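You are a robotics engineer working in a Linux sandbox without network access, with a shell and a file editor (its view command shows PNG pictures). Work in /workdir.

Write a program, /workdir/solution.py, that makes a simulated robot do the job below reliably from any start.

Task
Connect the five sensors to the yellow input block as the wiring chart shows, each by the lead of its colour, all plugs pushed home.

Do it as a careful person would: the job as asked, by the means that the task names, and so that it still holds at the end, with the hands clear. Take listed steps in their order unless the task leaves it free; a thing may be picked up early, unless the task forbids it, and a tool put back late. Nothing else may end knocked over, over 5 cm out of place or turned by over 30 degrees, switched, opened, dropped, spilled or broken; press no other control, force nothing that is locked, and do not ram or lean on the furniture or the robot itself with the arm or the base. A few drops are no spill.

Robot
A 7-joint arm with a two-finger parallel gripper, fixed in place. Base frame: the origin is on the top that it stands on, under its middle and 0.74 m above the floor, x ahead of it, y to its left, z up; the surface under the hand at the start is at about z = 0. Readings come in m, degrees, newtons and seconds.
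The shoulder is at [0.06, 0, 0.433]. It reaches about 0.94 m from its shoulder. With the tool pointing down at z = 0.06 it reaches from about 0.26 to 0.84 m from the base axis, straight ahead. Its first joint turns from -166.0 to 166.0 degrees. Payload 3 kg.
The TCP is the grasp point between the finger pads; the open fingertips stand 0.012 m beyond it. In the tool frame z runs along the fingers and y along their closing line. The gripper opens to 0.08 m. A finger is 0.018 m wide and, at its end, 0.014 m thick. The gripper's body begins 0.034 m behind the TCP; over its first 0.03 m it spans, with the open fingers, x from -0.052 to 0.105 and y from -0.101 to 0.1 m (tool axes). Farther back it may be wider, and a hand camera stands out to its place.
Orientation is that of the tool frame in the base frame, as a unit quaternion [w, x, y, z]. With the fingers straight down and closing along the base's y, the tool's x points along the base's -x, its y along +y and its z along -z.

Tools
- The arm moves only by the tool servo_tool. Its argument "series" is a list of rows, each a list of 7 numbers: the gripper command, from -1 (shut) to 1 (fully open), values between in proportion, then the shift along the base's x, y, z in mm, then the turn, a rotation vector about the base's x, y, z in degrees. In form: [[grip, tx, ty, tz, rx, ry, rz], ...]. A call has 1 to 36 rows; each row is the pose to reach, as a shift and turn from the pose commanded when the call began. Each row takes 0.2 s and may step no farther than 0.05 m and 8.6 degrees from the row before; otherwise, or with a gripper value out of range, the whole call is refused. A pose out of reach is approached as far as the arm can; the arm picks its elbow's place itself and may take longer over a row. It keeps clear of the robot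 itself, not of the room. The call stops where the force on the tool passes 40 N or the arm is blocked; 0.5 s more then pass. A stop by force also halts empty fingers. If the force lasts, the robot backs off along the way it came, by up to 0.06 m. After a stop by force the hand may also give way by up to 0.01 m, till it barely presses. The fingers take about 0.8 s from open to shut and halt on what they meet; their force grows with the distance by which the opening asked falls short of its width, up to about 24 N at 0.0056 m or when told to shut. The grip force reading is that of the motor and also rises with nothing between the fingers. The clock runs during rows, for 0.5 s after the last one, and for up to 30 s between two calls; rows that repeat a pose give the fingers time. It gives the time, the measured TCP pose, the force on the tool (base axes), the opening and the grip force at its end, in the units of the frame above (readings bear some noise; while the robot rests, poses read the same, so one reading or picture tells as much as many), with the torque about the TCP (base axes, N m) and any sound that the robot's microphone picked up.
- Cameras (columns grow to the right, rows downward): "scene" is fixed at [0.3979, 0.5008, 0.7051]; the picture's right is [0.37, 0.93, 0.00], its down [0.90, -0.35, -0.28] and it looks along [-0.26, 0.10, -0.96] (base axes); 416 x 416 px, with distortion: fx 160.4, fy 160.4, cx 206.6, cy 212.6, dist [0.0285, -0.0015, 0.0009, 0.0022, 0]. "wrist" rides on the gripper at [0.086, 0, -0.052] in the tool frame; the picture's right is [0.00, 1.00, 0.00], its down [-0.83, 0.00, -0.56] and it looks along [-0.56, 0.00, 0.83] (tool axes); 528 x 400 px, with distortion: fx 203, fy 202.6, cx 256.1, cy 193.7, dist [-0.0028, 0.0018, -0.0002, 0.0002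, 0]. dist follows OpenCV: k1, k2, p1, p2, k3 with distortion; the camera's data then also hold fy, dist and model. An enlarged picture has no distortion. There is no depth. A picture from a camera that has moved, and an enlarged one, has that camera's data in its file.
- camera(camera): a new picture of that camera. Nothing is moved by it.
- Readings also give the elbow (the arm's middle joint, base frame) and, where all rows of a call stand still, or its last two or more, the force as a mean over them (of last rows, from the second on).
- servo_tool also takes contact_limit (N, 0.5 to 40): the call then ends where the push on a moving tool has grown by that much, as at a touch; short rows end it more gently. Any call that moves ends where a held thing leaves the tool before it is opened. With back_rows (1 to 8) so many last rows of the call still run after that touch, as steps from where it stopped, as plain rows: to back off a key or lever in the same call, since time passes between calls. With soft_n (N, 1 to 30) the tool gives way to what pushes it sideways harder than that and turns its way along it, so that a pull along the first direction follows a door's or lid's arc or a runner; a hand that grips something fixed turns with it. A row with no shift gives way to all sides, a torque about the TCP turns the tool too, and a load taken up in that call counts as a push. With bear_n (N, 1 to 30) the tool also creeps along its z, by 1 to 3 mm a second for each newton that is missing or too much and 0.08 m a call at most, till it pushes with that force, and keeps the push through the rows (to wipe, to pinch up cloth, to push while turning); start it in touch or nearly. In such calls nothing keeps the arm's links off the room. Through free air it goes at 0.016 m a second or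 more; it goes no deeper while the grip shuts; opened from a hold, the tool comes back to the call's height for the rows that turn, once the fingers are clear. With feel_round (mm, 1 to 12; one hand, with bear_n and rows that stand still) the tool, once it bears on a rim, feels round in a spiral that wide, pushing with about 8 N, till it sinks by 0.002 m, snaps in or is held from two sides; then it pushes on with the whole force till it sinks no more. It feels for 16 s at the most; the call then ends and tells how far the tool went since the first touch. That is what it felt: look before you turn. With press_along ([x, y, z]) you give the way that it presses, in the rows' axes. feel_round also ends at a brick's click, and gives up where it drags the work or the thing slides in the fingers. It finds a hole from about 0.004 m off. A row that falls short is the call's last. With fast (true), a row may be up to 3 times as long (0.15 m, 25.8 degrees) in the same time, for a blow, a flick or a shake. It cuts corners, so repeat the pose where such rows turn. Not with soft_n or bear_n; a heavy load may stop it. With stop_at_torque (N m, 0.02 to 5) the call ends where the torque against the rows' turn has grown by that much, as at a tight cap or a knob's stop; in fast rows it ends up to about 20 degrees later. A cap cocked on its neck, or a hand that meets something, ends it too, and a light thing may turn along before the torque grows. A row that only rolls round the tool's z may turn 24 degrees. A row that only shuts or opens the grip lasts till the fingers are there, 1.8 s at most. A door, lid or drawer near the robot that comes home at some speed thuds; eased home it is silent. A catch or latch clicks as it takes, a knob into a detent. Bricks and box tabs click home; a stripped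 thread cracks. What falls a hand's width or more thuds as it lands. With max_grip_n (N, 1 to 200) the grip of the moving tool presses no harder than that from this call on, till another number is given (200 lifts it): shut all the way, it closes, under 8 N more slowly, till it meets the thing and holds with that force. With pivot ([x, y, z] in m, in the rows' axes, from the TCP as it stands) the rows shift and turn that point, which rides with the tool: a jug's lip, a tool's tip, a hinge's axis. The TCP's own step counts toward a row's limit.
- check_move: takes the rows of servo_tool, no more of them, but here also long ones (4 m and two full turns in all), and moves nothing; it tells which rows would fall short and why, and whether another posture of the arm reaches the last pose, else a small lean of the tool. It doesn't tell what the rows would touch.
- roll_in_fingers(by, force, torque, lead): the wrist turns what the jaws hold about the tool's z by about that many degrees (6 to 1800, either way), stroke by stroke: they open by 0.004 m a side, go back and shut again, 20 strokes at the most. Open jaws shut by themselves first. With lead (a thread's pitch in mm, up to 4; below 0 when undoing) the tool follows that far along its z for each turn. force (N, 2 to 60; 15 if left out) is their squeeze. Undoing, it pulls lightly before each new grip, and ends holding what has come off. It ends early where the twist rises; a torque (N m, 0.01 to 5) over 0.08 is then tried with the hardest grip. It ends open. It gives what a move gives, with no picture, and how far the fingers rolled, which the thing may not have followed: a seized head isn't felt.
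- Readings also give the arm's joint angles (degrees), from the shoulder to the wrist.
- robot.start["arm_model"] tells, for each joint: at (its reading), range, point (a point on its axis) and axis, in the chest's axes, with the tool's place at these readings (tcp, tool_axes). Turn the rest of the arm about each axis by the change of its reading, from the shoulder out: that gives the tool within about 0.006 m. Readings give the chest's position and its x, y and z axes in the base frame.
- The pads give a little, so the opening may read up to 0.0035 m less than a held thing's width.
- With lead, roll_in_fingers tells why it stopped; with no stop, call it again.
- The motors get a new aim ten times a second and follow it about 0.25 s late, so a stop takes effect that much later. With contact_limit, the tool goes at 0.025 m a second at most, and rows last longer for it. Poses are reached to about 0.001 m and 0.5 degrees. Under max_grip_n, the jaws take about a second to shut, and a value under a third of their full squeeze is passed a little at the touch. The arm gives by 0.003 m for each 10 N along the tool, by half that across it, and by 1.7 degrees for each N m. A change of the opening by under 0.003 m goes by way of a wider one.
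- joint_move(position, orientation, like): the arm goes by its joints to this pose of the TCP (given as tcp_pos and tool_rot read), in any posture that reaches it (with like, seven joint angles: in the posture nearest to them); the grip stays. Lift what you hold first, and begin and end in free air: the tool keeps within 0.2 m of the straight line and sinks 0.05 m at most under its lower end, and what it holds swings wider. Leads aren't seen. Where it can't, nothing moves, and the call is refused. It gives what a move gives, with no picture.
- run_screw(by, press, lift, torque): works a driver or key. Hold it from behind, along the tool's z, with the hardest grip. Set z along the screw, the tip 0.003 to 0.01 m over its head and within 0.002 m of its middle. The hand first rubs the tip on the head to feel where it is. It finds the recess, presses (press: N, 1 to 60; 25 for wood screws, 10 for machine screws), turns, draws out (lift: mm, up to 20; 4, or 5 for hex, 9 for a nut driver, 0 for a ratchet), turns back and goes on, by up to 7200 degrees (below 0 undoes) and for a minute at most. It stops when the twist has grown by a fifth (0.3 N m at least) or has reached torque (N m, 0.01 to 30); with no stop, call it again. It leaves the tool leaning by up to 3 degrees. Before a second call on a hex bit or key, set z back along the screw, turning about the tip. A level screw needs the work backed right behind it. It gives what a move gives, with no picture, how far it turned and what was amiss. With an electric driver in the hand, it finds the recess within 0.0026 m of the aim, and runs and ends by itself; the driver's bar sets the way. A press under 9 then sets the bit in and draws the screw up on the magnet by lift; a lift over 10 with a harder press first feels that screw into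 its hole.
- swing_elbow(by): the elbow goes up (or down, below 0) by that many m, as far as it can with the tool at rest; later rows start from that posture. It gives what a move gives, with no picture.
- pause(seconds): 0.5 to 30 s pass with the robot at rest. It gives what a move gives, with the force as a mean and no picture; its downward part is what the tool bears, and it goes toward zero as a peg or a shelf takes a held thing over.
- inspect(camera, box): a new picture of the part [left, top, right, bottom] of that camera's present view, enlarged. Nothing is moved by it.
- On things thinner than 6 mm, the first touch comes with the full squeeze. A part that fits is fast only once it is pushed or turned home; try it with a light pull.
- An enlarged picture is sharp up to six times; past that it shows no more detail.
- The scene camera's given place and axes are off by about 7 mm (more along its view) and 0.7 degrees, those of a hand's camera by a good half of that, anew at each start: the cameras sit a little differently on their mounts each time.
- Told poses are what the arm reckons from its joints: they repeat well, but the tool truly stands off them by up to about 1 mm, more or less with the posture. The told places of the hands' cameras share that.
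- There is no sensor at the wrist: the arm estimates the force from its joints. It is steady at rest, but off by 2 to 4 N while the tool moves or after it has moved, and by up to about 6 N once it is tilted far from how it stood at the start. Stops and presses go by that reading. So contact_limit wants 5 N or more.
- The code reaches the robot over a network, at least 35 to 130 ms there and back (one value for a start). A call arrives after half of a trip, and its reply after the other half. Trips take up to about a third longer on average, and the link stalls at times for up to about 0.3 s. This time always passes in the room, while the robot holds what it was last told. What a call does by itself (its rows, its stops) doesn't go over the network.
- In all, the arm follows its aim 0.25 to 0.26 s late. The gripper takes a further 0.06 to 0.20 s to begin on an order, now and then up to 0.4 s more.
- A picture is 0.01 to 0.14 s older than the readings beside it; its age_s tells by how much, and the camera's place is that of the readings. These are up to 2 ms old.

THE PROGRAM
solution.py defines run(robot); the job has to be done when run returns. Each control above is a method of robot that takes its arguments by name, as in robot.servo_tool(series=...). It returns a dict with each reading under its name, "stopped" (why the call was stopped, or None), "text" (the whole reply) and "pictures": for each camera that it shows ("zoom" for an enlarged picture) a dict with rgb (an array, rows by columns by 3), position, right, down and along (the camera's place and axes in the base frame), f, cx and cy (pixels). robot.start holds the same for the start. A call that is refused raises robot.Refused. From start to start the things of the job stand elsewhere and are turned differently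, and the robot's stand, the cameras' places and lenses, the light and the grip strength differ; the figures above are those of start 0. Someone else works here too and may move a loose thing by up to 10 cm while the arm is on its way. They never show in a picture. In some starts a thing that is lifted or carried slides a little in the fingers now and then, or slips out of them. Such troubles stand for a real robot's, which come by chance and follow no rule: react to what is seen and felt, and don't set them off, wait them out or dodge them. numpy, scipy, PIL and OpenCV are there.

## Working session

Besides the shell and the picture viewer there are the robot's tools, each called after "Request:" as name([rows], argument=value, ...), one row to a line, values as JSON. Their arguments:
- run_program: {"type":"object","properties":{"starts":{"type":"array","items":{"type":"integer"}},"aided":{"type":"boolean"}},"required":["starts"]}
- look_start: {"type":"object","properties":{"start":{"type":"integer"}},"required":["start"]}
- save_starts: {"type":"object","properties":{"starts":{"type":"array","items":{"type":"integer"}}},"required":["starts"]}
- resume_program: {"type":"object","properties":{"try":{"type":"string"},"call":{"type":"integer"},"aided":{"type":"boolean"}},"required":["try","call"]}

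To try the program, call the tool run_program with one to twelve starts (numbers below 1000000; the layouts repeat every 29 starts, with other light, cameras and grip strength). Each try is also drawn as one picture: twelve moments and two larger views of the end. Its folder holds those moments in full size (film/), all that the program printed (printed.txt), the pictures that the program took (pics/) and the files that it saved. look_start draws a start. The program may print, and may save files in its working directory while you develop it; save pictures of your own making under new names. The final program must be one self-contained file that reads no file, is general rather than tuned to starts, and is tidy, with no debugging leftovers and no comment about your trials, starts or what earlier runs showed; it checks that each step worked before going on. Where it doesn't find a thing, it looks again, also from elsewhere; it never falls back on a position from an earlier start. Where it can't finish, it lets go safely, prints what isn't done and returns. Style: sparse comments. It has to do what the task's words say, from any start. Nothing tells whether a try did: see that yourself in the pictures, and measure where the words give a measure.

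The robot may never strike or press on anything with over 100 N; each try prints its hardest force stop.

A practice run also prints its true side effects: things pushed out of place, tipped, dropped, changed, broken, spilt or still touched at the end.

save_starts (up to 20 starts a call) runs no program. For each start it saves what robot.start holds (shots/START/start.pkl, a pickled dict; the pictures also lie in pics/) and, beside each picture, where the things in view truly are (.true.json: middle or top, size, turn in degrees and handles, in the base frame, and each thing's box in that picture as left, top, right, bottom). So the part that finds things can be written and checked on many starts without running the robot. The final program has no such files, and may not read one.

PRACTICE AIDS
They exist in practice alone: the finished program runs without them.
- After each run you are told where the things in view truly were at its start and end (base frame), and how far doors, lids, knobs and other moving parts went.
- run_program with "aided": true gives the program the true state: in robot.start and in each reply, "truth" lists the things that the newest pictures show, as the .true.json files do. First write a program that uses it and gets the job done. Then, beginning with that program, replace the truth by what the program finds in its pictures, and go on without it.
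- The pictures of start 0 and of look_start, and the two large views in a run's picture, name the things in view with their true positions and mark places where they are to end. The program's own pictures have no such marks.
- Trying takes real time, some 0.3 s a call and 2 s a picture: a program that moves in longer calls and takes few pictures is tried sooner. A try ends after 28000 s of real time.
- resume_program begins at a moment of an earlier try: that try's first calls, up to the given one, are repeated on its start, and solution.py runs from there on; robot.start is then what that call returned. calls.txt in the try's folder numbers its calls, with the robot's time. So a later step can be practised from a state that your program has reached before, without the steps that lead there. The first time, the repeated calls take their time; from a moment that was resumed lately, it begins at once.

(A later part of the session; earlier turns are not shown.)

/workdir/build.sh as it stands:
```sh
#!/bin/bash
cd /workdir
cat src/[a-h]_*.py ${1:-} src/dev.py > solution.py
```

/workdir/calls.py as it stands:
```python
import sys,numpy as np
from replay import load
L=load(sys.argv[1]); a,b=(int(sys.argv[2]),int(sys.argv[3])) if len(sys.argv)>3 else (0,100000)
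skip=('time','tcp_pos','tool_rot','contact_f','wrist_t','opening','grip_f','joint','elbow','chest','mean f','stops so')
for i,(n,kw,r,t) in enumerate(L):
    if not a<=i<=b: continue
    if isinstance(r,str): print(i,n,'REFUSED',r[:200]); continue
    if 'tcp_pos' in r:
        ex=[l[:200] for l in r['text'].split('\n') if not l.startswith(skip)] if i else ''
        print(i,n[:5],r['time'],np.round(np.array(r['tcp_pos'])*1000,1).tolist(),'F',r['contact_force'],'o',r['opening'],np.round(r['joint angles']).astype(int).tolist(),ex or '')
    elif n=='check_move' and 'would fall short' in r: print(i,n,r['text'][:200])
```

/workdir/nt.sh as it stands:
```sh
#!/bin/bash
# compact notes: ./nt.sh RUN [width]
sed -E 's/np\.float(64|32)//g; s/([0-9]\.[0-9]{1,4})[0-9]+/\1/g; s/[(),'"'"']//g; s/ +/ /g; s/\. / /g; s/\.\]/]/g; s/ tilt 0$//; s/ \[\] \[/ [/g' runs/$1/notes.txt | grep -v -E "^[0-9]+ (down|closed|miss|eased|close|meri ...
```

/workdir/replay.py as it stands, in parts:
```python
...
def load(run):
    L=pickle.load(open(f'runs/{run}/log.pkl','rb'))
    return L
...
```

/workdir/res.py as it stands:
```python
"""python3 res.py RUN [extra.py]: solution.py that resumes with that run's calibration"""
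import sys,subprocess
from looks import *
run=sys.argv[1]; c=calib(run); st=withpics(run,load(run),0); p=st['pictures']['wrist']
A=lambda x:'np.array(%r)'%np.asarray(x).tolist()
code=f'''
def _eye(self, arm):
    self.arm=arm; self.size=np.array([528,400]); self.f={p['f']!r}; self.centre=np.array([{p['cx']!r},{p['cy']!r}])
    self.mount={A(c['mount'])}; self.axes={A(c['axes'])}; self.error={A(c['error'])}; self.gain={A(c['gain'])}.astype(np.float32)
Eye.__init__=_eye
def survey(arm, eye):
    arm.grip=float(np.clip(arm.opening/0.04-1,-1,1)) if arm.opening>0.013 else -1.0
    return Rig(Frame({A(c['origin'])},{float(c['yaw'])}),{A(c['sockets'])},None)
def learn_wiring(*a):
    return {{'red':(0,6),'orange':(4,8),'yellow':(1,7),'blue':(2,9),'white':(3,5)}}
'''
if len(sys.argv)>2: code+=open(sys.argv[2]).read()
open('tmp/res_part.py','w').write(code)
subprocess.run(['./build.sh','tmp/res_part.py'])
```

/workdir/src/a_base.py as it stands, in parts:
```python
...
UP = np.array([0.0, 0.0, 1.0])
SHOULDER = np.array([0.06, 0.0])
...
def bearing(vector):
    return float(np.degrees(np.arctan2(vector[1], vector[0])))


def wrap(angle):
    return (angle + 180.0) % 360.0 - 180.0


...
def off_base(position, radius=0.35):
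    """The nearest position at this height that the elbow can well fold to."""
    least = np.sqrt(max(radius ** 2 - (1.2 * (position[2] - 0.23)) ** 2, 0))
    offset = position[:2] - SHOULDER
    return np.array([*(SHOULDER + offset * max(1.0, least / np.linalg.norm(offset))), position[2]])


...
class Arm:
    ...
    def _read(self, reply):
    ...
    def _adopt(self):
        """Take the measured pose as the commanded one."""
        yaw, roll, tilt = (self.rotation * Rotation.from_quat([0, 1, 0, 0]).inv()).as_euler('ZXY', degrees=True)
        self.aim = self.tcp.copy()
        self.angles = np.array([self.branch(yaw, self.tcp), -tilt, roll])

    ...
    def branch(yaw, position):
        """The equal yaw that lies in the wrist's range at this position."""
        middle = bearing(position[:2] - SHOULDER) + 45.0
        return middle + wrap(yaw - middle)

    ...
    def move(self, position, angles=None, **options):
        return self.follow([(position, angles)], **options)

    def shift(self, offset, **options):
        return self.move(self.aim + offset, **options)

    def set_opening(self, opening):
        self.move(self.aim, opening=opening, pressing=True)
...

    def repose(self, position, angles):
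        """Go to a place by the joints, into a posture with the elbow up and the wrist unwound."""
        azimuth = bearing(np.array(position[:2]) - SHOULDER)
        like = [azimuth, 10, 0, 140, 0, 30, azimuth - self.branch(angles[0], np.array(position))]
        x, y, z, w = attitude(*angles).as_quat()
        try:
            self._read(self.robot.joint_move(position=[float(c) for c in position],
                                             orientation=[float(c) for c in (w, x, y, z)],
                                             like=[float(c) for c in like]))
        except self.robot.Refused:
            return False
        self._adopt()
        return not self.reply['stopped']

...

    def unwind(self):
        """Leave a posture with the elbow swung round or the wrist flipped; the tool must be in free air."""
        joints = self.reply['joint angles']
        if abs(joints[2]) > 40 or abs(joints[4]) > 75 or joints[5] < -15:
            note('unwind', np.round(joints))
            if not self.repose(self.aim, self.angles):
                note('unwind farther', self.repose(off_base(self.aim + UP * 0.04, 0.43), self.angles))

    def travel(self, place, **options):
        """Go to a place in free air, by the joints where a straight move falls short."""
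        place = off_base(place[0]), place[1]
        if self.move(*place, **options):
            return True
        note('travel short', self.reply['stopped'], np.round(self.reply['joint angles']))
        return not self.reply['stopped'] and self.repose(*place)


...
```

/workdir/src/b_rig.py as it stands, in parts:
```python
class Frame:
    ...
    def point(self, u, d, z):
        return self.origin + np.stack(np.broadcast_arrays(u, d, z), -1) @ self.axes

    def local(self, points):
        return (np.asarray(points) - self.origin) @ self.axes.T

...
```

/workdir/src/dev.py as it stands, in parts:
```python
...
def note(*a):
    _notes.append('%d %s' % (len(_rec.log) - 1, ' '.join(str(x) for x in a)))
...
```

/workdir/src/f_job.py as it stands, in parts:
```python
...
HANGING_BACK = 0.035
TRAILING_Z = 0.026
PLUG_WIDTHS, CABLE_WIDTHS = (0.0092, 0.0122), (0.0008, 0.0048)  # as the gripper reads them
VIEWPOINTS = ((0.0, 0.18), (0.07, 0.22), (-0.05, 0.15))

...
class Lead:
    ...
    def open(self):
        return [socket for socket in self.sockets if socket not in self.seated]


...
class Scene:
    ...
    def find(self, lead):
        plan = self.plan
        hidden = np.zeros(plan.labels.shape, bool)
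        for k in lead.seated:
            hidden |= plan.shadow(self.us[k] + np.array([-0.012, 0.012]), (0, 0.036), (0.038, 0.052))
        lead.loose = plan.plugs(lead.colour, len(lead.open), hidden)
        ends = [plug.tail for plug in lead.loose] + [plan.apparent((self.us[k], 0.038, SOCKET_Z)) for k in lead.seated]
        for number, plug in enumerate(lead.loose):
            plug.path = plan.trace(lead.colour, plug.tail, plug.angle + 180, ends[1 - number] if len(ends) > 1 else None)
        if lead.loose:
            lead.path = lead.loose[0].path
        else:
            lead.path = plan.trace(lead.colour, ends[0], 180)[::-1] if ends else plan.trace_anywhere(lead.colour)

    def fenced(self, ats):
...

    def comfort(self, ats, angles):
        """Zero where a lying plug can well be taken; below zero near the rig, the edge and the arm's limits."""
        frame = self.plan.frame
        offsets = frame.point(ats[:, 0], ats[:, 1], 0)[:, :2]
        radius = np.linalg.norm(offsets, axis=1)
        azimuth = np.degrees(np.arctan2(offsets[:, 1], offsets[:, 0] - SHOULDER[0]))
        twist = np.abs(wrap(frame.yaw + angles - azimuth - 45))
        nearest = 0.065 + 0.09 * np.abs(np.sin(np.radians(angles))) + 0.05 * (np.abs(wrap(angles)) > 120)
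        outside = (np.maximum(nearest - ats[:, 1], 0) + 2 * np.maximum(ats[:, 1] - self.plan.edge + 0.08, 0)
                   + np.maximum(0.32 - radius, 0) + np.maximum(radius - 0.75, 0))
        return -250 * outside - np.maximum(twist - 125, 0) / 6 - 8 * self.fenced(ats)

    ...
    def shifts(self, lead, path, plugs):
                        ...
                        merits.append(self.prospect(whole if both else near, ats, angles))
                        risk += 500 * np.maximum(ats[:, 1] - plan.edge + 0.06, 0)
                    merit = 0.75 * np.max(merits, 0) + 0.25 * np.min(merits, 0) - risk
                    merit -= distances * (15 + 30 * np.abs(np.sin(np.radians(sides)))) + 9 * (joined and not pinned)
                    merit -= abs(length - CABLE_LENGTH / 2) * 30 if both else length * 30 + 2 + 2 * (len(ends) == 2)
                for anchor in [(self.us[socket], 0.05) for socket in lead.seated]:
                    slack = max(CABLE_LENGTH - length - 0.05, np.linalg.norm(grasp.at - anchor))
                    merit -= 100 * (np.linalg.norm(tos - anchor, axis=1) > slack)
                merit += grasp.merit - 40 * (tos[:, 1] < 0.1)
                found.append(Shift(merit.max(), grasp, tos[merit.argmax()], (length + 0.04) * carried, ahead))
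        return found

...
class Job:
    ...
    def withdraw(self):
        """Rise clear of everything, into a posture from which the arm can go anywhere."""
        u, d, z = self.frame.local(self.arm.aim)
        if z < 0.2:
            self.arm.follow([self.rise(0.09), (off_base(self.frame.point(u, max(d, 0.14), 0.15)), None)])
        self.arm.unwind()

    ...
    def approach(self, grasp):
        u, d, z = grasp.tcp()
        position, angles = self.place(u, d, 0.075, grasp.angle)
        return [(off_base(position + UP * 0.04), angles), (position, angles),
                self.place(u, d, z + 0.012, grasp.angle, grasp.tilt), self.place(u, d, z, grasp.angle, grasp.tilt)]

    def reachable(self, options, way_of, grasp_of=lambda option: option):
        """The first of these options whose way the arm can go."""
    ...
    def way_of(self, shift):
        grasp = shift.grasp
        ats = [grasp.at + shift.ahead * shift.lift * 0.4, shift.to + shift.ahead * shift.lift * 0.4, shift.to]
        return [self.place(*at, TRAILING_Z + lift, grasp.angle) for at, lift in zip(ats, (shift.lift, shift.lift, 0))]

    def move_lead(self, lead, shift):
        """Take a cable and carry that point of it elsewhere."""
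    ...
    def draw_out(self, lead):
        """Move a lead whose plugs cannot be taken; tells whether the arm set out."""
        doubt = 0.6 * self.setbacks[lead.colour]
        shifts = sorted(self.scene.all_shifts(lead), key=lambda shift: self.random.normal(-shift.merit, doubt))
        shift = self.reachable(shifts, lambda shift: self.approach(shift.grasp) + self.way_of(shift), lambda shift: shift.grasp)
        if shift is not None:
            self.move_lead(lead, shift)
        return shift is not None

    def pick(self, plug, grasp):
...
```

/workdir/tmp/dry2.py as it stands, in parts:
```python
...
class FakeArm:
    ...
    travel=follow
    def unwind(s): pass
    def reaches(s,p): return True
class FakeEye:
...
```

Request:
resume_program(try="024_start51", call=208)

```text
start 51: the program ran to its end; ended at 295 s after 11 calls; force stops 0; side effects: red lead b is still touched; picture: runs/025_start51/film.png
truly, at the start (base frame, m): red lead middle [0.44, 0.403, 0.002]; red plug middle [0.342, 0.465, 0.006], turned 47.0 degrees; red plug middle [0.371, 0.496, 0.006], turned 47.0 degrees; yellow lead middle [0.29, 0.209, 0.002]; blue lead middle [0.559, 0.515, 0.002]; blue plug middle [0.451, 0.557, 0.006], turned 59.0 degrees; blue plug middle [0.473, 0.593, 0.006], turned 59.0 degrees; white lead middle [0.424, 0.312, 0.002]; white plug middle [0.319, 0.36, 0.006], turned 55.0 degrees; white plug middle [0.344, 0.395, 0.006], turned 55.0 degrees; orange lead middle [0.375, 0.255, 0.002]; orange plug middle [0.285, 0.326, 0.006], turned 62.0 degrees
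truly, at the end (base frame, m): red lead middle [0.386, 0.313, 0.053]; red plug middle [0.255, 0.209, 0.006], turned 121.0 degrees; red plug middle [0.365, 0.412, 0.163], turned 51.0 degrees; yellow lead middle [0.303, 0.38, 0.027]; yellow plug middle [0.145, 0.336, 0.045], turned 45.0 degrees; yellow plug middle [0.346, 0.538, 0.045], turned 45.0 degrees; blue lead middle [0.335, 0.429, 0.027]; blue plug middle [0.177, 0.368, 0.045], turned 46.0 degrees; blue plug middle [0.396, 0.587, 0.045], turned 45.0 degrees; white lead middle [0.425, 0.312, 0.002]; white plug middle [0.319, 0.36, 0.006], turned 54.0 degrees; white plug middle [0.344, 0.395, 0.006], turned 55.0 degrees; orange lead middle [0.376, 0.424, 0.022]; orange plug middle [0.24, 0.432, 0.045], turned 45.0 degrees; orange plug middle [0.371, 0.563, 0.045], turned 45.0 degrees; wiring chart middle [0.158, 0.566, 0.145], turned 45.0 degrees
at 274.2 [503.8, 387.5, 140.4] [8, 41, 32, 115, -38, 34, -75] [0.3121, 0.0782, 0.626] 0.0107 []
go 275.0 [504.0, 387.5, 140.0] [8, 41, 32, 115, -38, 34, -75] [0.3121, 0.0782, 0.626] 0.0107 []
swing 276.2 [504.2, 388.0, 140.1] [22, 37, 19, 116, -22, 30, -85] [0.284, 0.1161, 0.64] 0.0107 ['out of reach, approached as far as the arm can: row 1']
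go 278.6 [432.1, 368.0, 360.3] [13, 1, 32, 129, 0, 50, -96] [0.1231, 0.0589, 0.748] 0.0107 []
swing 279.4 [432.5, 368.1, 360.0] [13, 1, 32, 129, 0, 50, -96] [0.1231, 0.0589, 0.748] 0.0107 ['out of reach, approached as far as the arm can: row 1']
go 281.8 [432.2, 367.9, 469.9] [13, -7, 30, 120, 4, 66, -99] [0.0831, 0.0481, 0.7549] 0.0107 []
swing 282.7 [432.2, 367.9, 470.3] [13, -7, 30, 120, 4, 66, -99] [0.0831, 0.0481, 0.7549] 0.0107 ['out of reach, approached as far as the arm can: row 1']
go 286.5 [202.4, 244.7, 470.0] [31, -57, 23, 156, 19, 79, -101] [-0.147, -0.0862, 0.6702] 0.0107 []
swing 287.6 [202.9, 244.7, 470.1] [43, -53, 14, 156, 11, 77, -93] [-0.1039, -0.1258, 0.6862] 0.0107 ['out of reach, approached as far as the arm can: row 1']
go 289.2 [202.6, 245.5, 395.1] [44, -50, 16, 166, 13, 64, -93] [-0.094, -0.119, 0.695] 0.0107 []
go 293.7 [367.9, 410.0, 170.6] [36, 23, 15, 134, -14, 24, -78] [0.2049, 0.133, 0.6939] 0.0107 []
swing 294.6 [367.8, 410.0, 170.4] [36, 23, 15, 134, -14, 24, -78] [0.2049, 0.133, 0.6939] 0.0107 ['out of reach, approached as far as the arm can: row 1']
```

```bash
cd /workdir && python3 - <<'E'
from replay import load
for run,a,b in (('024_start56',329,341),('024_start54',295,301)):
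    L=load(run)
    for i in range(a,b):
        n,kw,r,t=L[i]
        if n=='check_move': print(i,len(kw['series']),r['text'][:420].replace('\n',' | '))
E
./nt.sh 024_start41 170 | grep -v -E "regrasp|pushed|bore" | cut -c1-130 | sed -n 6,40p
```

```text
330 7 would fall short: row 3, 4, 5, 6, 7 (row 3: the arm would meet the robot's body; short by 0.046 m and 0.0 degrees; another posture of the arm reaches the last pose)
331 7 would fall short: row 2, 3, 4, 5 (row 2: the arm would meet the robot's body; short by 0.034 m and 0.0 degrees; another posture of the arm reaches the last pose)
332 7 would fall short: row 2, 3, 4, 5 (row 2: the arm would meet the robot's body; short by 0.051 m and 0.0 degrees; another posture of the arm reaches the last pose)
333 7 would fall short: row 2, 3, 4, 5, 6, 7 (row 2: the arm would meet the robot's body; short by 0.072 m and 0.0 degrees; another posture of the arm reaches the last pose)
334 14 would fall short: row 4, 5, 6, 7, 8, 9, 10, 11, 12, 13 (row 4: the arm would meet the robot's body; short by 0.069 m and 0.0 degrees; another posture of the arm reaches the last pose)
335 14 would fall short: row 4, 5, 6, 7, 9, 10, 11, 12, 13 (row 4: the arm would meet the robot's body; short by 0.042 m and 0.0 degrees; another posture of the arm reaches the last pose)
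336 7 would fall short: row 2, 3, 4, 5, 6, 7 (row 2: the arm would meet the robot's body; short by 0.09 m and 0.0 degrees; another posture of the arm reaches the last pose)
337 20 would fall short: row 5, 6, 7, 8, 9, 10, 11, 12, 13, 14, 15, 16, 17, 18, 19 (row 5: the arm would meet the robot's body; short by 0.096 m and 0.0 degrees; another posture of the arm reaches the last pose)
338 7 would fall short: row 3, 4, 5, 6, 7 (row 3: the arm would meet the robot's body; short by 0.046 m and 0.0 degrees; another posture of the arm reaches the last pose)
339 7 would fall short: row 2, 3, 4, 5, 6, 7 (row 2: the arm would meet the robot's body; short by 0.079 m and 0.0 degrees; no clear posture reaches the last pose from here)
296 7 would fall short: row 6, 7 (row 6: the arm would meet the robot's body; short by 0.11 m and 0.0 degrees; no clear posture reaches the last pose from here)
297 7 would fall short: row 6, 7 (row 6: the arm would meet the robot's body; short by 0.108 m and 0.0 degrees; no clear posture reaches the last pose from here)
298 7 would fall short: row 6, 7 (row 6: the arm would meet the robot's body; short by 0.084 m and 0.0 degrees; no clear posture reaches the last pose from here)
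299 9 would fall short: row 8, 9 (row 8: the arm would meet the robot's body; short by 0.093 m and 0.0 degrees; no clear posture reaches the last pose from here; it does with the tool turned by [25.0, 17.0, 0.0] degrees about the base axes)
74 look [r [54 75 1 96 73 3] o [-112 87 13 -67 73 19] y [-193 116 -25 -231 98 -25] w [-25 117 20 25 107 15]]
75 pick yellow [-193 116] -25 turn 0 gap 0.004
77 flipped False
85 no room from close
91 look [r [55 76 2 97 74 3] o [-111 88 13 -66 74 19] y [-193 116 -25 -231 98 -25] w [-25 117 20 25 108 16]]
92 pick yellow [-193 116] -25 turn 0 gap 0.004
99 no room from close
105 look [r [55 76 2 96 74 3] o [-111 88 13 -66 74 19] y [-193 116 -25 -230 98 -25] w [-25 117 19 25 108 15]]
106 drag red index 32 [106 257] -17 to [109 332] lift 0.0 merit 13.2
121 look [r [110 150 3 61 159 1] o [-112 88 13 -67 74 19] y [-193 116 -25 -231 98 -25] w [-25 117 20 25 108 15]]
122 pick red [110 150] 3 turn 0 gap 0.00
128 hang [ 61 184] spot [-169 185] socket 6 side -1
148 look [r [6] [-180 183 79] o [-112 88 13 -66 74 19] y [-193 116 -25 -231 98 -25] w [-25 117 19 25 108 15]]
149 pick red [-180 183] 79 turn 0 gap 0.00
156 no room from close
162 look [r [6] [-180 183 79] o [-111 87 13 -66 73 19] y [-193 116 -25 -230 98 -24] w [-25 117 20]]
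163 pick red [-180 183] 79 turn 0 gap 0.00
170 no room from close
178 look [r [6] [-180 183 79] o [-112 88 13 -67 74 19] y [-193 116 -25 -231 98 -26] w [-25 117 19]]
179 drag red index 6 [-127 193] -97 to [-97 187] lift 0.0 merit 14.7
194 look [r [6] [-151 180 83] o [-112 87 13 -67 73 18] y [-193 116 -25 -231 97 -25] w [-25 116 19 26 108 19]]
195 pick red [-151 180] 83 turn 0 gap 0.00
218 look [o [-112 87 13] y [-193 116 -26 -231 98 -26] w [-25 116 20 440 -110 55]]
219 drag yellow index 2 [-207 147] 156 to [-156 221] lift 0.0 merit 14.4
236 look [o [-112 88 13] y [-229 102 -11 -131 188 -43] w [-25 116 20 440 -110 59]]
241 pick yellow [-131 188] -43 turn 0 gap 0.004
247 hang [-234 140] spot [-84 215] socket 7 side -1
268 look [o [-112 88 13] y [7] [-89 242 90] w [-25 117 19 26 109 19]]
269 pick yellow [-89 242] 90 turn 0 gap 0.004
291 look [o [-112 88 13] w [-26 118 19]]
292 drag white index 38 [ 53 305] -76 to [ 82 374] lift 0.0 merit 14.5
307 look [o [-112 87 12] w [56 186 21 -5 200 16]]
308 pick white [ -5 200] 16 turn 0 gap 0.004
313 not grasped 0.023 1.4
322 look [o [-112 87 12] w [57 186 21 -5 200 16]]
```

```bash
cd /workdir && python3 - <<'E'
def sub(f,a,b,n=1):
    s=open(f).read(); assert s.count(a)==n,(f,a,s.count(a)); open(f,'w').write(s.replace(a,b))
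A='src/a_base.py'
sub(A,'''    def shift(self, offset, **options):
        return self.move(self.aim + offset, **options)

''','')
sub(A,'''    def repose(self, position, angles):
        """Go to a place by the joints, into a posture with the elbow up and the wrist unwound."""
        azimuth = bearing(np.array(position[:2]) - SHOULDER)
        like = [azimuth, 10, 0, 140, 0, 30, azimuth - self.branch(angles[0], np.array(position))]
''','''    def repose(self, position, angles, flipped=False):
        """Go to a place by the joints, with the elbow up and the wrist either unwound or turned over."""
        azimuth = bearing(np.array(position[:2]) - SHOULDER)
        twist = azimuth - self.branch(angles[0], np.array(position))
        over = 140 * np.sign(twist + 45) * flipped
        like = [azimuth, 10, 0, 140, over, -15 if flipped else 30, twist - over]
''')
sub(A,'''    def unwind(self):
        """Leave a posture with the elbow swung round or the wrist flipped; the tool must be in free air."""
        joints = self.reply['joint angles']
''','''    def raise_elbow(self):
        """Keep the elbow from wandering sideways, toward the wall."""
        if abs(self.reply['joint angles'][2]) > 22:
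            self._read(self.robot.swing_elbow(by=0.15))
            self._adopt()

    def unwind(self):
        """Leave a posture with the elbow swung round or the wrist flipped; the tool must be in free air."""
        self.raise_elbow()
        joints = self.reply['joint angles']
''')
sub(A,'''                note('unwind farther', self.repose(off_base(self.aim + UP * 0.04, 0.43), self.angles))
''','''                note('unwind farther', self.repose(off_base(self.aim + UP * 0.04, 0.43), self.angles))
            self.raise_elbow()
''')
sub(A,'''        if self.move(*place, **options):
            return True
''','''        if self.move(*place, **options):
            self.raise_elbow()
            return True
''')
J='src/f_job.py'
sub(J,"TRAILING_Z = 0.026\n","TRAILING_Z = 0.026\nNEAR_BASE = 0.245  # from the shoulder's axis; nearer, only a flipped wrist gets the fingers down\n")
sub(J,'''        hidden = np.zeros(plan.labels.shape, bool)
        for k in lead.seated:''','''        hidden = plan.points[..., 1] < 0
        for k in lead.seated:''')
sub(J,'''        frame = self.plan.frame
        offsets = frame.point(ats[:, 0], ats[:, 1], 0)[:, :2]
        radius = np.linalg.norm(offsets, axis=1)
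        azimuth = np.degrees(np.arctan2(offsets[:, 1], offsets[:, 0] - SHOULDER[0]))
        twist = np.abs(wrap(frame.yaw + angles - azimuth - 45))
''','''        radius, azimuth = self.polar(ats)
        twist = np.abs(wrap(self.plan.frame.yaw + angles - azimuth - 45))
''')
sub(J,"np.maximum(0.32 - radius, 0) + np.maximum(radius - 0.75, 0))","np.maximum(0.285 - radius, 0) + np.maximum(radius - 0.70, 0))")
sub(J,'''    def comfort(self''','''    def polar(self, ats):
        """Distance and bearing from the shoulder's axis."""
        x, y = (self.plan.frame.point(*ats.T, 0)[..., :2] - SHOULDER).T
        return np.hypot(x, y), np.degrees(np.arctan2(y, x))

    def comfort(self''')
sub(J,'''                merit += grasp.merit - 40 * (tos[:, 1] < 0.1)
''','''                radius, radii = self.polar(grasp.at)[0], self.polar(tos)[0]
                merit += grasp.merit - 40 * (tos[:, 1] < 0.1) - 150 * max(NEAR_BASE + 0.02 - radius, 0)
                merit -= 40 * ((radii > 0.34) if radius < NEAR_BASE else (radii < NEAR_BASE + 0.02 + 0.04 * carried))
''')
sub(J,'''        if lead.loose:
            ways = [(plug.path, [plug] + [p for p in lead.loose if p is not plug]) for plug in lead.loose]
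        else:
            ways = [(lead.path, [])] + [(lead.path[::-1], [])] * (not lead.seated)
''','''        ways = [(plug.path, [plug] + [p for p in lead.loose if p is not plug]) for plug in lead.loose] or [(lead.path, [])]
        if len(ways) < len(lead.open):
            ways.append((lead.path[::-1], []))
''')
sub(J,'''        shift = self.reachable(shifts, lambda shift: self.approach(shift.grasp) + self.way_of(shift), lambda shift: shift.grasp)
        if shift is not None:
            self.move_lead(lead, shift)
        return shift is not None
''','''        inner = [shift for shift in shifts if self.scene.polar(shift.grasp.at)[0] < NEAR_BASE]

        def first(options):
            return self.reachable(options, lambda shift: self.approach(shift.grasp) + self.way_of(shift), lambda shift: shift.grasp)

        shift = first([shift for shift in shifts if self.scene.polar(shift.grasp.at)[0] >= NEAR_BASE])
        if shift is None and inner:
            position, angles = self.approach(inner[0].grasp)[0]
            u, d, _ = self.frame.local(position)
            if self.arm.repose(off_base(self.frame.point(u, max(d, 0.16), 0.14)), angles, flipped=True):
                note('flipped on purpose', np.round(self.arm.reply['joint angles']))
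                shift = first(inner)
            if shift is None:
                self.withdraw()
        if shift is not None:
            self.move_lead(lead, shift)
        return shift is not None
''')
sub('tmp/dry2.py',"    def unwind(s): pass","    def unwind(s): pass\n    def repose(s,*a,**k): return True")
E
./build.sh; python3 tmp/dry2.py 024_start49 204;  python3 tmp/dry2.py 024_start54 295; python3 tmp/dry2.py 024_start56 329 74; python3 res.py 024_start56; grep -E "^(32[0-9]) " runs/024_start56/calls.txt | tr '\n' ';'
```

```text
    look [('o', [], [(-101, 95, 13)]), ('w', [], [(-43, 109, -21)])]
    choices [(np.float64(-18.9), 'w', False), (np.float64(-21.9), 'o', False)]
    DRAG white 2 [-26. 162.] [-21. 237.] 0.0 10.2
    look [('w', [], [(2, 83, -52)])]
    choices [(np.float64(-23.4), 'w', False)]
    DRAG white 26 [-139.  158.] [-256.  274.] 0.0 9.7
    look [('y', [], [(-264, 49, -22), (-225, 65, -22)])]
    choices [(np.float64(-11.4), 'y', False)]
    flipped on purpose [0 0 0 0 0 0 0]
    DRAG yellow 4 [-241.  106.] [-121.  259.] 0.0 -15.0
    look [('r', [], [(54, 70, -18)]), ('o', [], [(-147, 75, 6), (-105, 71, 6)]), ('y', [], [(-225, 65, -22), (-264, 49, -21)]), ('w', [], [(-30, 109, 15), (13, 107, 17)])]
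    choices [(np.float64(-4.7), 'y', True), (np.float64(-7.2), 'o', True), (np.float64(-11.4), 'y', False), (np.float64(-15.2), 'r', False), (np.float64(-15.9), 'o', False), (np.float64(-17.4), 'w', False)]
    CONNECT yellow [-264.   49.] gap 0.0043 side 1 1 [129. 175.]
320 388.7 s servo_tool;321 389.7 s servo_tool;322 390.7 s servo_tool;323 391.9 s servo_tool;324 393.4 s servo_tool;325 395.2 s servo_tool;326 395.3 s inspect;327 395.4 s inspect;328 395.5 s inspect;329 395.6 s inspect;
```

Request:
resume_program(try="024_start56", call=325)

```text
start 56: the program ran to its end; ended at 447 s after 59 calls; force stops 0; side effects: none; picture: runs/026_start56/film.png
truly, at the start (base frame, m): red lead middle [0.503, 0.013, 0.002]; red plug middle [0.519, 0.129, 0.006], turned -18.0 degrees; red plug middle [0.558, 0.112, 0.006], turned -13.0 degrees; yellow lead middle [0.177, 0.038, 0.002]; blue lead middle [0.659, 0.023, 0.002]; blue plug middle [0.606, 0.125, 0.006], turned 17.0 degrees; blue plug middle [0.646, 0.138, 0.006], turned 17.0 degrees; white lead middle [0.481, -0.02, 0.005]; white plug middle [0.436, 0.09, 0.006], turned 16.0 degrees; white plug middle [0.478, 0.092, 0.007], turned 17.0 degrees; orange lead middle [0.351, 0.012, 0.002]; orange plug middle [0.318, 0.123, 0.006], turned 6.0 degrees; orange plug middle [0.36, 0.128, 0.006], turned 6.0 degrees; wiring chart middle [0.461, 0.334, 0.145], turned 0.0 degrees
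truly, at the end (base frame, m): red lead middle [0.394, 0.107, 0.029]; red plug middle [0.245, 0.185, 0.045], turned 0.0 degrees; red plug middle [0.54, 0.186, 0.045], turned 0.0 degrees; yellow lead middle [0.177, 0.038, 0.002]; yellow plug middle [0.202, 0.151, 0.006], turned -23.0 degrees; yellow plug middle [0.241, 0.134, 0.006], turned -23.0 degrees; blue lead middle [0.49, 0.118, 0.025]; blue plug middle [0.335, 0.186, 0.045], turned 0.0 degrees; blue plug middle [0.645, 0.186, 0.045], turned 0.0 degrees; white lead middle [0.44, 0.078, 0.019]; white plug middle [0.38, 0.186, 0.045], turned 0.0 degrees; white plug middle [0.505, 0.186, 0.045], turned 0.0 degrees; orange lead middle [0.515, 0.083, 0.023]; orange plug middle [0.425, 0.186, 0.045], turned 0.0 degrees; orange plug middle [0.61, 0.186, 0.045], turned 0.0 degrees; wiring chart middle [0.461, 0.334, 0.145], turned 0.0 degrees
Not done: the yellow lead is not home in sensor 2 from the left.
Not done: the yellow lead is not home in input 3 from the left.
setbacks [0.0, 0.0, 0.0, 0.0, 0.0]
```

```bash
cd /workdir && R=$(ls runs | grep start56 | tail -1); ./nt.sh $R; python3 calls.py $R 5 24 | cut -c1-250
```

```text
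7 look [y [-264 49 -22 -225 66 -23]]
8 flipped on purpose [ 24 27 -23 136 -151 -21 84]
23 look [y [-262 49 -23 -224 66 -24]]
24 flipped on purpose [ 28 28 -28 137 -144 -22 76]
42 look [y [-264 49 -23 -225 66 -23]]
47 flipped on purpose [ 23 27 -21 136 -153 -21 86]
8 joint 404.5 [390.0, 46.0, 140.6] F [-0.6, 0.4, 0.2] o 0.0298 [24, 27, -23, 136, -151, -21, 84] 
9 check_move would fall short: row 3, 4, 5, 6, 7 (row 3: the arm would meet the robot's body; short by 0.046 m and 0.0 degrees; another posture of the arm reaches the last pose)
10 check_move would fall short: row 2, 3, 4, 5 (row 2: the arm would meet the robot's body; short by 0.033 m and 0.0 degrees; another posture of the arm reaches the last pose)
11 check_move would fall short: row 3, 4, 5, 6, 7 (row 3: the arm would meet the robot's body; short by 0.046 m and 0.0 degrees; another posture of the arm reaches the last pose)
12 check_move would fall short: row 2, 3, 4, 5, 6 (row 2: the arm would meet the robot's body; short by 0.051 m and 0.0 degrees; another posture of the arm reaches the last pose)
13 check_move would fall short: row 4, 5, 6, 7, 9, 10, 11, 12, 13, 14 (row 4: the arm would meet the robot's body; short by 0.038 m and 0.0 degrees; another posture of the arm reaches the last pose)
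14 check_move would fall short: row 2, 3, 4, 5, 6, 7 (row 2: the arm would meet the robot's body; short by 0.059 m and 0.0 degrees; another posture of the arm reaches the last pose)
15 servo 406.0 [393.7, 46.9, 149.7] F [0.5, -0.8, 0.3] o 0.0298 [26, 26, -24, 136, -152, -22, 85] 
16 swing 406.9 [393.4, 46.9, 149.4] F [0.6, -0.5, 0.6] o 0.0298 [26, 26, -24, 136, -152, -22, 85] ['out of reach, approached as far as the arm can: row 1']
17 joint 410.8 [393.2, 47.0, 149.6] F [-0.7, -0.6, 1.0] o 0.0298 [-12, 10, 13, 165, -23, 6, -47] 
18 servo 411.8 [393.4, 47.2, 149.7] F [-0.7, -0.8, 1.0] o 0.0298 [-11, 10, 13, 165, -23, 6, -47] 
19 servo 413.6 [534.7, 42.6, 306.9] F [-0.9, -0.8, 1.7] o 0.0298 [-11, 1, 21, 137, -27, 49, -60] 
24 joint 419.8 [389.8, 47.1, 140.3] F [1.5, -0.6, -0.5] o 0.0298 [28, 28, -28, 137, -144, -22, 76] 
```

```bash
cd /workdir && ls && wc -l src/*.py && cat build.sh && cat src/a_base.py
```

```text
build.sh
calls.py
chartmove.py
draw.py
explib.py
lk.py
looks.py
nt.sh
old
pics
replay.py
res.py
runs
sheet.py
shots
solution.py
src
start0
tmp
top.py
tri.py
  272 src/a_base.py
  193 src/b_rig.py
  116 src/c_chart.py
  243 src/d_leads.py
   32 src/dev.py
  155 src/e_grasp.py
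  592 src/f_job.py
    9 src/z_collect.py
 1612 total
#!/bin/bash
cd /workdir
cat src/[a-h]_*.py ${1:-} src/dev.py > solution.py
"""Wire five sensors to an input block as the chart behind them shows."""
import itertools
from dataclasses import dataclass, field

import cv2
import numpy as np
from scipy import ndimage
from scipy.optimize import least_squares, linear_sum_assignment, minimize
from scipy.spatial.transform import Rotation

UP = np.array([0.0, 0.0, 1.0])
SHOULDER = np.array([0.06, 0.0])

# Sizes of the parts, in m.
BLOCK = (0.182, 0.050, 0.075)
SOCKET_Z = 0.045
SENSOR_PITCH, INPUT_PITCH = 0.045, 0.035
BODY_LENGTH, BODY_RADIUS = 0.028, 0.006
PIN_LENGTH, BOOT_LENGTH = 0.010, 0.010
CABLE_LENGTH, CABLE_RADIUS = 0.375, 0.002
RIG_SPAN = (-0.255, 0.215)
STEP = 0.005

COLOURS = ('red', 'orange', 'yellow', 'blue', 'white')
HUES = {'red': (-18, 13.5), 'orange': (13.5, 42), 'yellow': (42, 72), 'blue': (203, 245)}


class Stuck(Exception):
    """The job cannot go on."""


def heading(yaw):
    return np.array([np.cos(np.radians(yaw)), np.sin(np.radians(yaw)), 0.0])


def bearing(vector):
    return float(np.degrees(np.arctan2(vector[1], vector[0])))


def wrap(angle):
    return (angle + 180.0) % 360.0 - 180.0


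def attitude(yaw, tilt=0.0, roll=0.0):
    """Fingers down, the camera facing along yaw; tilt leans the hand back, roll to its right."""
    return Rotation.from_euler('ZXY', [yaw, roll, -tilt], degrees=True) * Rotation.from_quat([0, 1, 0, 0])


def off_base(position, radius=0.35):
    """The nearest position at this height that the elbow can well fold to."""
    least = np.sqrt(max(radius ** 2 - (1.2 * (position[2] - 0.23)) ** 2, 0))
    offset = position[:2] - SHOULDER
    return np.array([*(SHOULDER + offset * max(1.0, least / np.linalg.norm(offset))), position[2]])


def told_rotation(reply):
    w, x, y, z = reply['tool_rot']
    return Rotation.from_quat([x, y, z, w])


class Arm:
    """Moves the tool to places given as a position and (yaw, tilt, roll)."""

    def __init__(self, robot):
        self.robot = robot
        self.grip = 1.0
        self.angles = np.zeros(3)
        self.sounds = []
        self._read(robot.start)
        self._adopt()

    def _read(self, reply):
        self.reply = reply
        self.tcp = np.array(reply['tcp_pos'], float)
        self.rotation = told_rotation(reply)
        self.opening = reply['opening']
        self.force = np.array(reply['contact_force'], float)
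        if reply.get('heard'):
            self.sounds.append(str(reply['heard']))

    def _adopt(self):
        """Take the measured pose as the commanded one."""
        yaw, roll, tilt = (self.rotation * Rotation.from_quat([0, 1, 0, 0]).inv()).as_euler('ZXY', degrees=True)
        self.aim = self.tcp.copy()
        self.angles = np.array([self.branch(yaw, self.tcp), -tilt, roll])

    @staticmethod
    def branch(yaw, position):
        """The equal yaw that lies in the wrist's range at this position."""
        middle = bearing(position[:2] - SHOULDER) + 45.0
        return middle + wrap(yaw - middle)

    def _poses(self, places, step, turn=7.3):
        here, angles, poses = self.aim, self.angles, []
        for position, wanted in places:
            position = np.array(position, float)
            target = angles if wanted is None else np.array([self.branch(wanted[0], position), *wanted[1:]], float)
            count = int(max(1, np.ceil(np.linalg.norm(position - here) / step),
                            np.ceil(np.linalg.norm(target - angles) / turn)))
            poses += [(here + (position - here) * k / count, angles + (target - angles) * k / count)
                      for k in range(1, count + 1)]
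            here, angles = position, target
        return poses

    def _rows(self, poses):
        back = attitude(*self.angles).inv()
        return [[self.grip, *map(float, (p - self.aim) * 1000),
                 *map(float, (attitude(*a) * back).as_rotvec(degrees=True))] for p, a in poses]

    def follow(self, places, step=0.045, opening=None, hold=0, pressing=False, **options):
        """Go through the places; tells whether the last was reached without a stop."""
        if opening is not None:
            self.grip = float(np.clip(opening / 0.04 - 1, -1, 1))
        poses = self._poses(places, step)
        poses += poses[-1:] * hold
        while poses:
            count = 1
            while count < min(36, len(poses)) and np.linalg.norm(poses[count][1] - self.angles) < 160:
                count += 1
            part, poses = poses[:count], poses[count:]
            self._read(self.robot.servo_tool(series=self._rows(part), **options))
            self.aim, self.angles = part[-1]
            off = np.linalg.norm(self.tcp - self.aim)
            askew = np.degrees((self.rotation * attitude(*self.angles).inv()).magnitude())
            short = 'out of reach' in self.reply['text'] or (not pressing and (off > 0.006 or askew > 4))
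            if self.reply['stopped'] or short or 'bear_n' in options:
                self._adopt()
                return not (self.reply['stopped'] or short)
        return True

    def move(self, position, angles=None, **options):
        return self.follow([(position, angles)], **options)

    def set_opening(self, opening):
        self.move(self.aim, opening=opening, pressing=True)

    def reaches(self, places):
        poses = self._poses(places, step=0.5, turn=60.0)
        return 'fall short' not in self.robot.check_move(series=self._rows(poses))['text']

    def repose(self, position, angles, flipped=False):
        """Go to a place by the joints, with the elbow up and the wrist either unwound or turned over."""
        azimuth = bearing(np.array(position[:2]) - SHOULDER)
        twist = azimuth - self.branch(angles[0], np.array(position))
        over = 140 * np.sign(twist + 45) * flipped
        like = [azimuth, 10, 0, 140, over, -15 if flipped else 30, twist - over]
        x, y, z, w = attitude(*angles).as_quat()
        try:
            self._read(self.robot.joint_move(position=[float(c) for c in position],
                                             orientation=[float(c) for c in (w, x, y, z)],
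                                             like=[float(c) for c in like]))
        except self.robot.Refused:
            return False
        self._adopt()
        return not self.reply['stopped']

    @property
    def flipped(self):
        return abs(self.reply['joint angles'][4]) > 90

    def raise_elbow(self):
        """Keep the elbow from wandering sideways, toward the wall."""
        if abs(self.reply['joint angles'][2]) > 22:
            self._read(self.robot.swing_elbow(by=0.15))
            self._adopt()

    def unwind(self):
        """Leave a posture with the elbow swung round or the wrist flipped; the tool must be in free air."""
        self.raise_elbow()
        joints = self.reply['joint angles']
        if abs(joints[2]) > 40 or abs(joints[4]) > 75 or joints[5] < -15:
            note('unwind', np.round(joints))
            if not self.repose(self.aim, self.angles):
                note('unwind farther', self.repose(off_base(self.aim + UP * 0.04, 0.43), self.angles))
            self.raise_elbow()

    def travel(self, place, **options):
        """Go to a place in free air, by the joints where a straight move falls short."""
        place = off_base(place[0]), place[1]
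        if self.move(*place, **options):
            self.raise_elbow()
            return True
        note('travel short', self.reply['stopped'], np.round(self.reply['joint angles']))
        return not self.reply['stopped'] and self.repose(*place)


def camera_axes(picture):
    return np.array([picture[name] for name in ('right', 'down', 'along')], float)


class View:
    """A picture without distortion, and the camera's pose corrected by the mount's error."""

    def __init__(self, picture, position, mount_error):
        self.rgb = np.ascontiguousarray(picture['rgb'])
        self.told = position, camera_axes(picture)
        self.f, self.centre = picture['f'], np.array([picture['cx'], picture['cy']])
        self.correct(mount_error)

    def correct(self, error):
        position, axes = self.told
        self.position = position + error[:3] @ axes
        self.axes = Rotation.from_rotvec(error[3:]).as_matrix() @ axes

    def project(self, points):
        local = (np.asarray(points) - self.position) @ self.axes.T
        return self.centre + self.f * local[..., :2] / np.maximum(local[..., 2:], 1e-3)

    def rays(self, pixels):
        flat = (np.asarray(pixels, float) - self.centre) / self.f
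        return np.concatenate([flat, np.ones_like(flat[..., :1])], -1) @ self.axes

    def on_plane(self, pixels, normal, point):
        rays = self.rays(pixels)
        return self.position + rays * (((point - self.position) @ normal) / (rays @ normal))[..., None]

    def sample(self, points):
        """Colours at a grid of points, and which of them are in the picture."""
        pixels = self.project(points).astype(np.float32)
        height, width = self.rgb.shape[:2]
        seen = (pixels >= 0).all(-1) & (pixels[..., 0] <= width - 1) & (pixels[..., 1] <= height - 1)
        pixels = np.clip(pixels, -2, 4000)
        colours = cv2.remap(self.rgb, pixels[..., 0], pixels[..., 1], cv2.INTER_LINEAR, borderMode=cv2.BORDER_REPLICATE)
        return colours.astype(np.float32) / 255, seen


class Eye:
    """The wrist camera."""

    def __init__(self, arm):
        self.arm = arm
        picture = arm.robot.start['pictures']['wrist']
        self.size = np.array(picture['rgb'].shape[1::-1])
        self.f, self.centre = picture['f'], np.array([picture['cx'], picture['cy']])
        self.mount = arm.rotation.inv().apply(np.array(picture['position']) - arm.tcp)
        self.axes = arm.rotation.inv().apply(camera_axes(picture))
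        self.error = np.zeros(6)
        self.gain = np.ones(3, np.float32)

    def tool_place(self, camera, angles):
        """Where the TCP must be for the camera to be at this point."""
        return np.array(camera) - attitude(*angles).apply(self.mount), angles

    def look(self, points=None):
        """A picture enlarged to hold these points, or the whole view."""
        low, high = np.zeros(2), self.size.astype(float)
        if points is not None:
            local = (self.arm.rotation.inv().apply(np.reshape(points, (-1, 3)) - self.arm.tcp) - self.mount) @ self.axes.T
            pixels = np.clip(self.centre + self.f * local[:, :2] / np.maximum(local[:, 2:], 1e-3), low, high)
            half = self.size * max((np.ptp(pixels, axis=0) / self.size).max(), 1 / 6) / 2
            middle = np.clip((pixels.min(0) + pixels.max(0)) / 2, half, self.size - half)
            low, high = middle - half, middle + half
        box = [int(round(c)) for c in (*low, *high)]
        picture = self.arm.robot.inspect(camera='wrist', box=box)['pictures']['zoom']
        return View(picture, self.arm.tcp + self.axes @ self.mount @ camera_axes(picture), self.error)


def to_hsv(rgb):
    hsv = cv2.cvtColor(np.clip(rgb, 0, None).astype(np.float32), cv2.COLOR_RGB2HSV)
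    return np.where(hsv[..., 0] > 320, hsv[..., 0] - 360, hsv[..., 0]), hsv[..., 1], hsv[..., 2]


def has_hue(rgb, colour, saturation=0.42):
    hue, sat, value = to_hsv(rgb)
    return (hue >= HUES[colour][0]) & (hue < HUES[colour][1]) & (sat > saturation) & (value > 0.2)


def is_green(rgb):
    hue, sat, value = to_hsv(rgb)
    return (hue > 105) & (hue < 190) & (sat > 0.12) & (value > 0.12)
```

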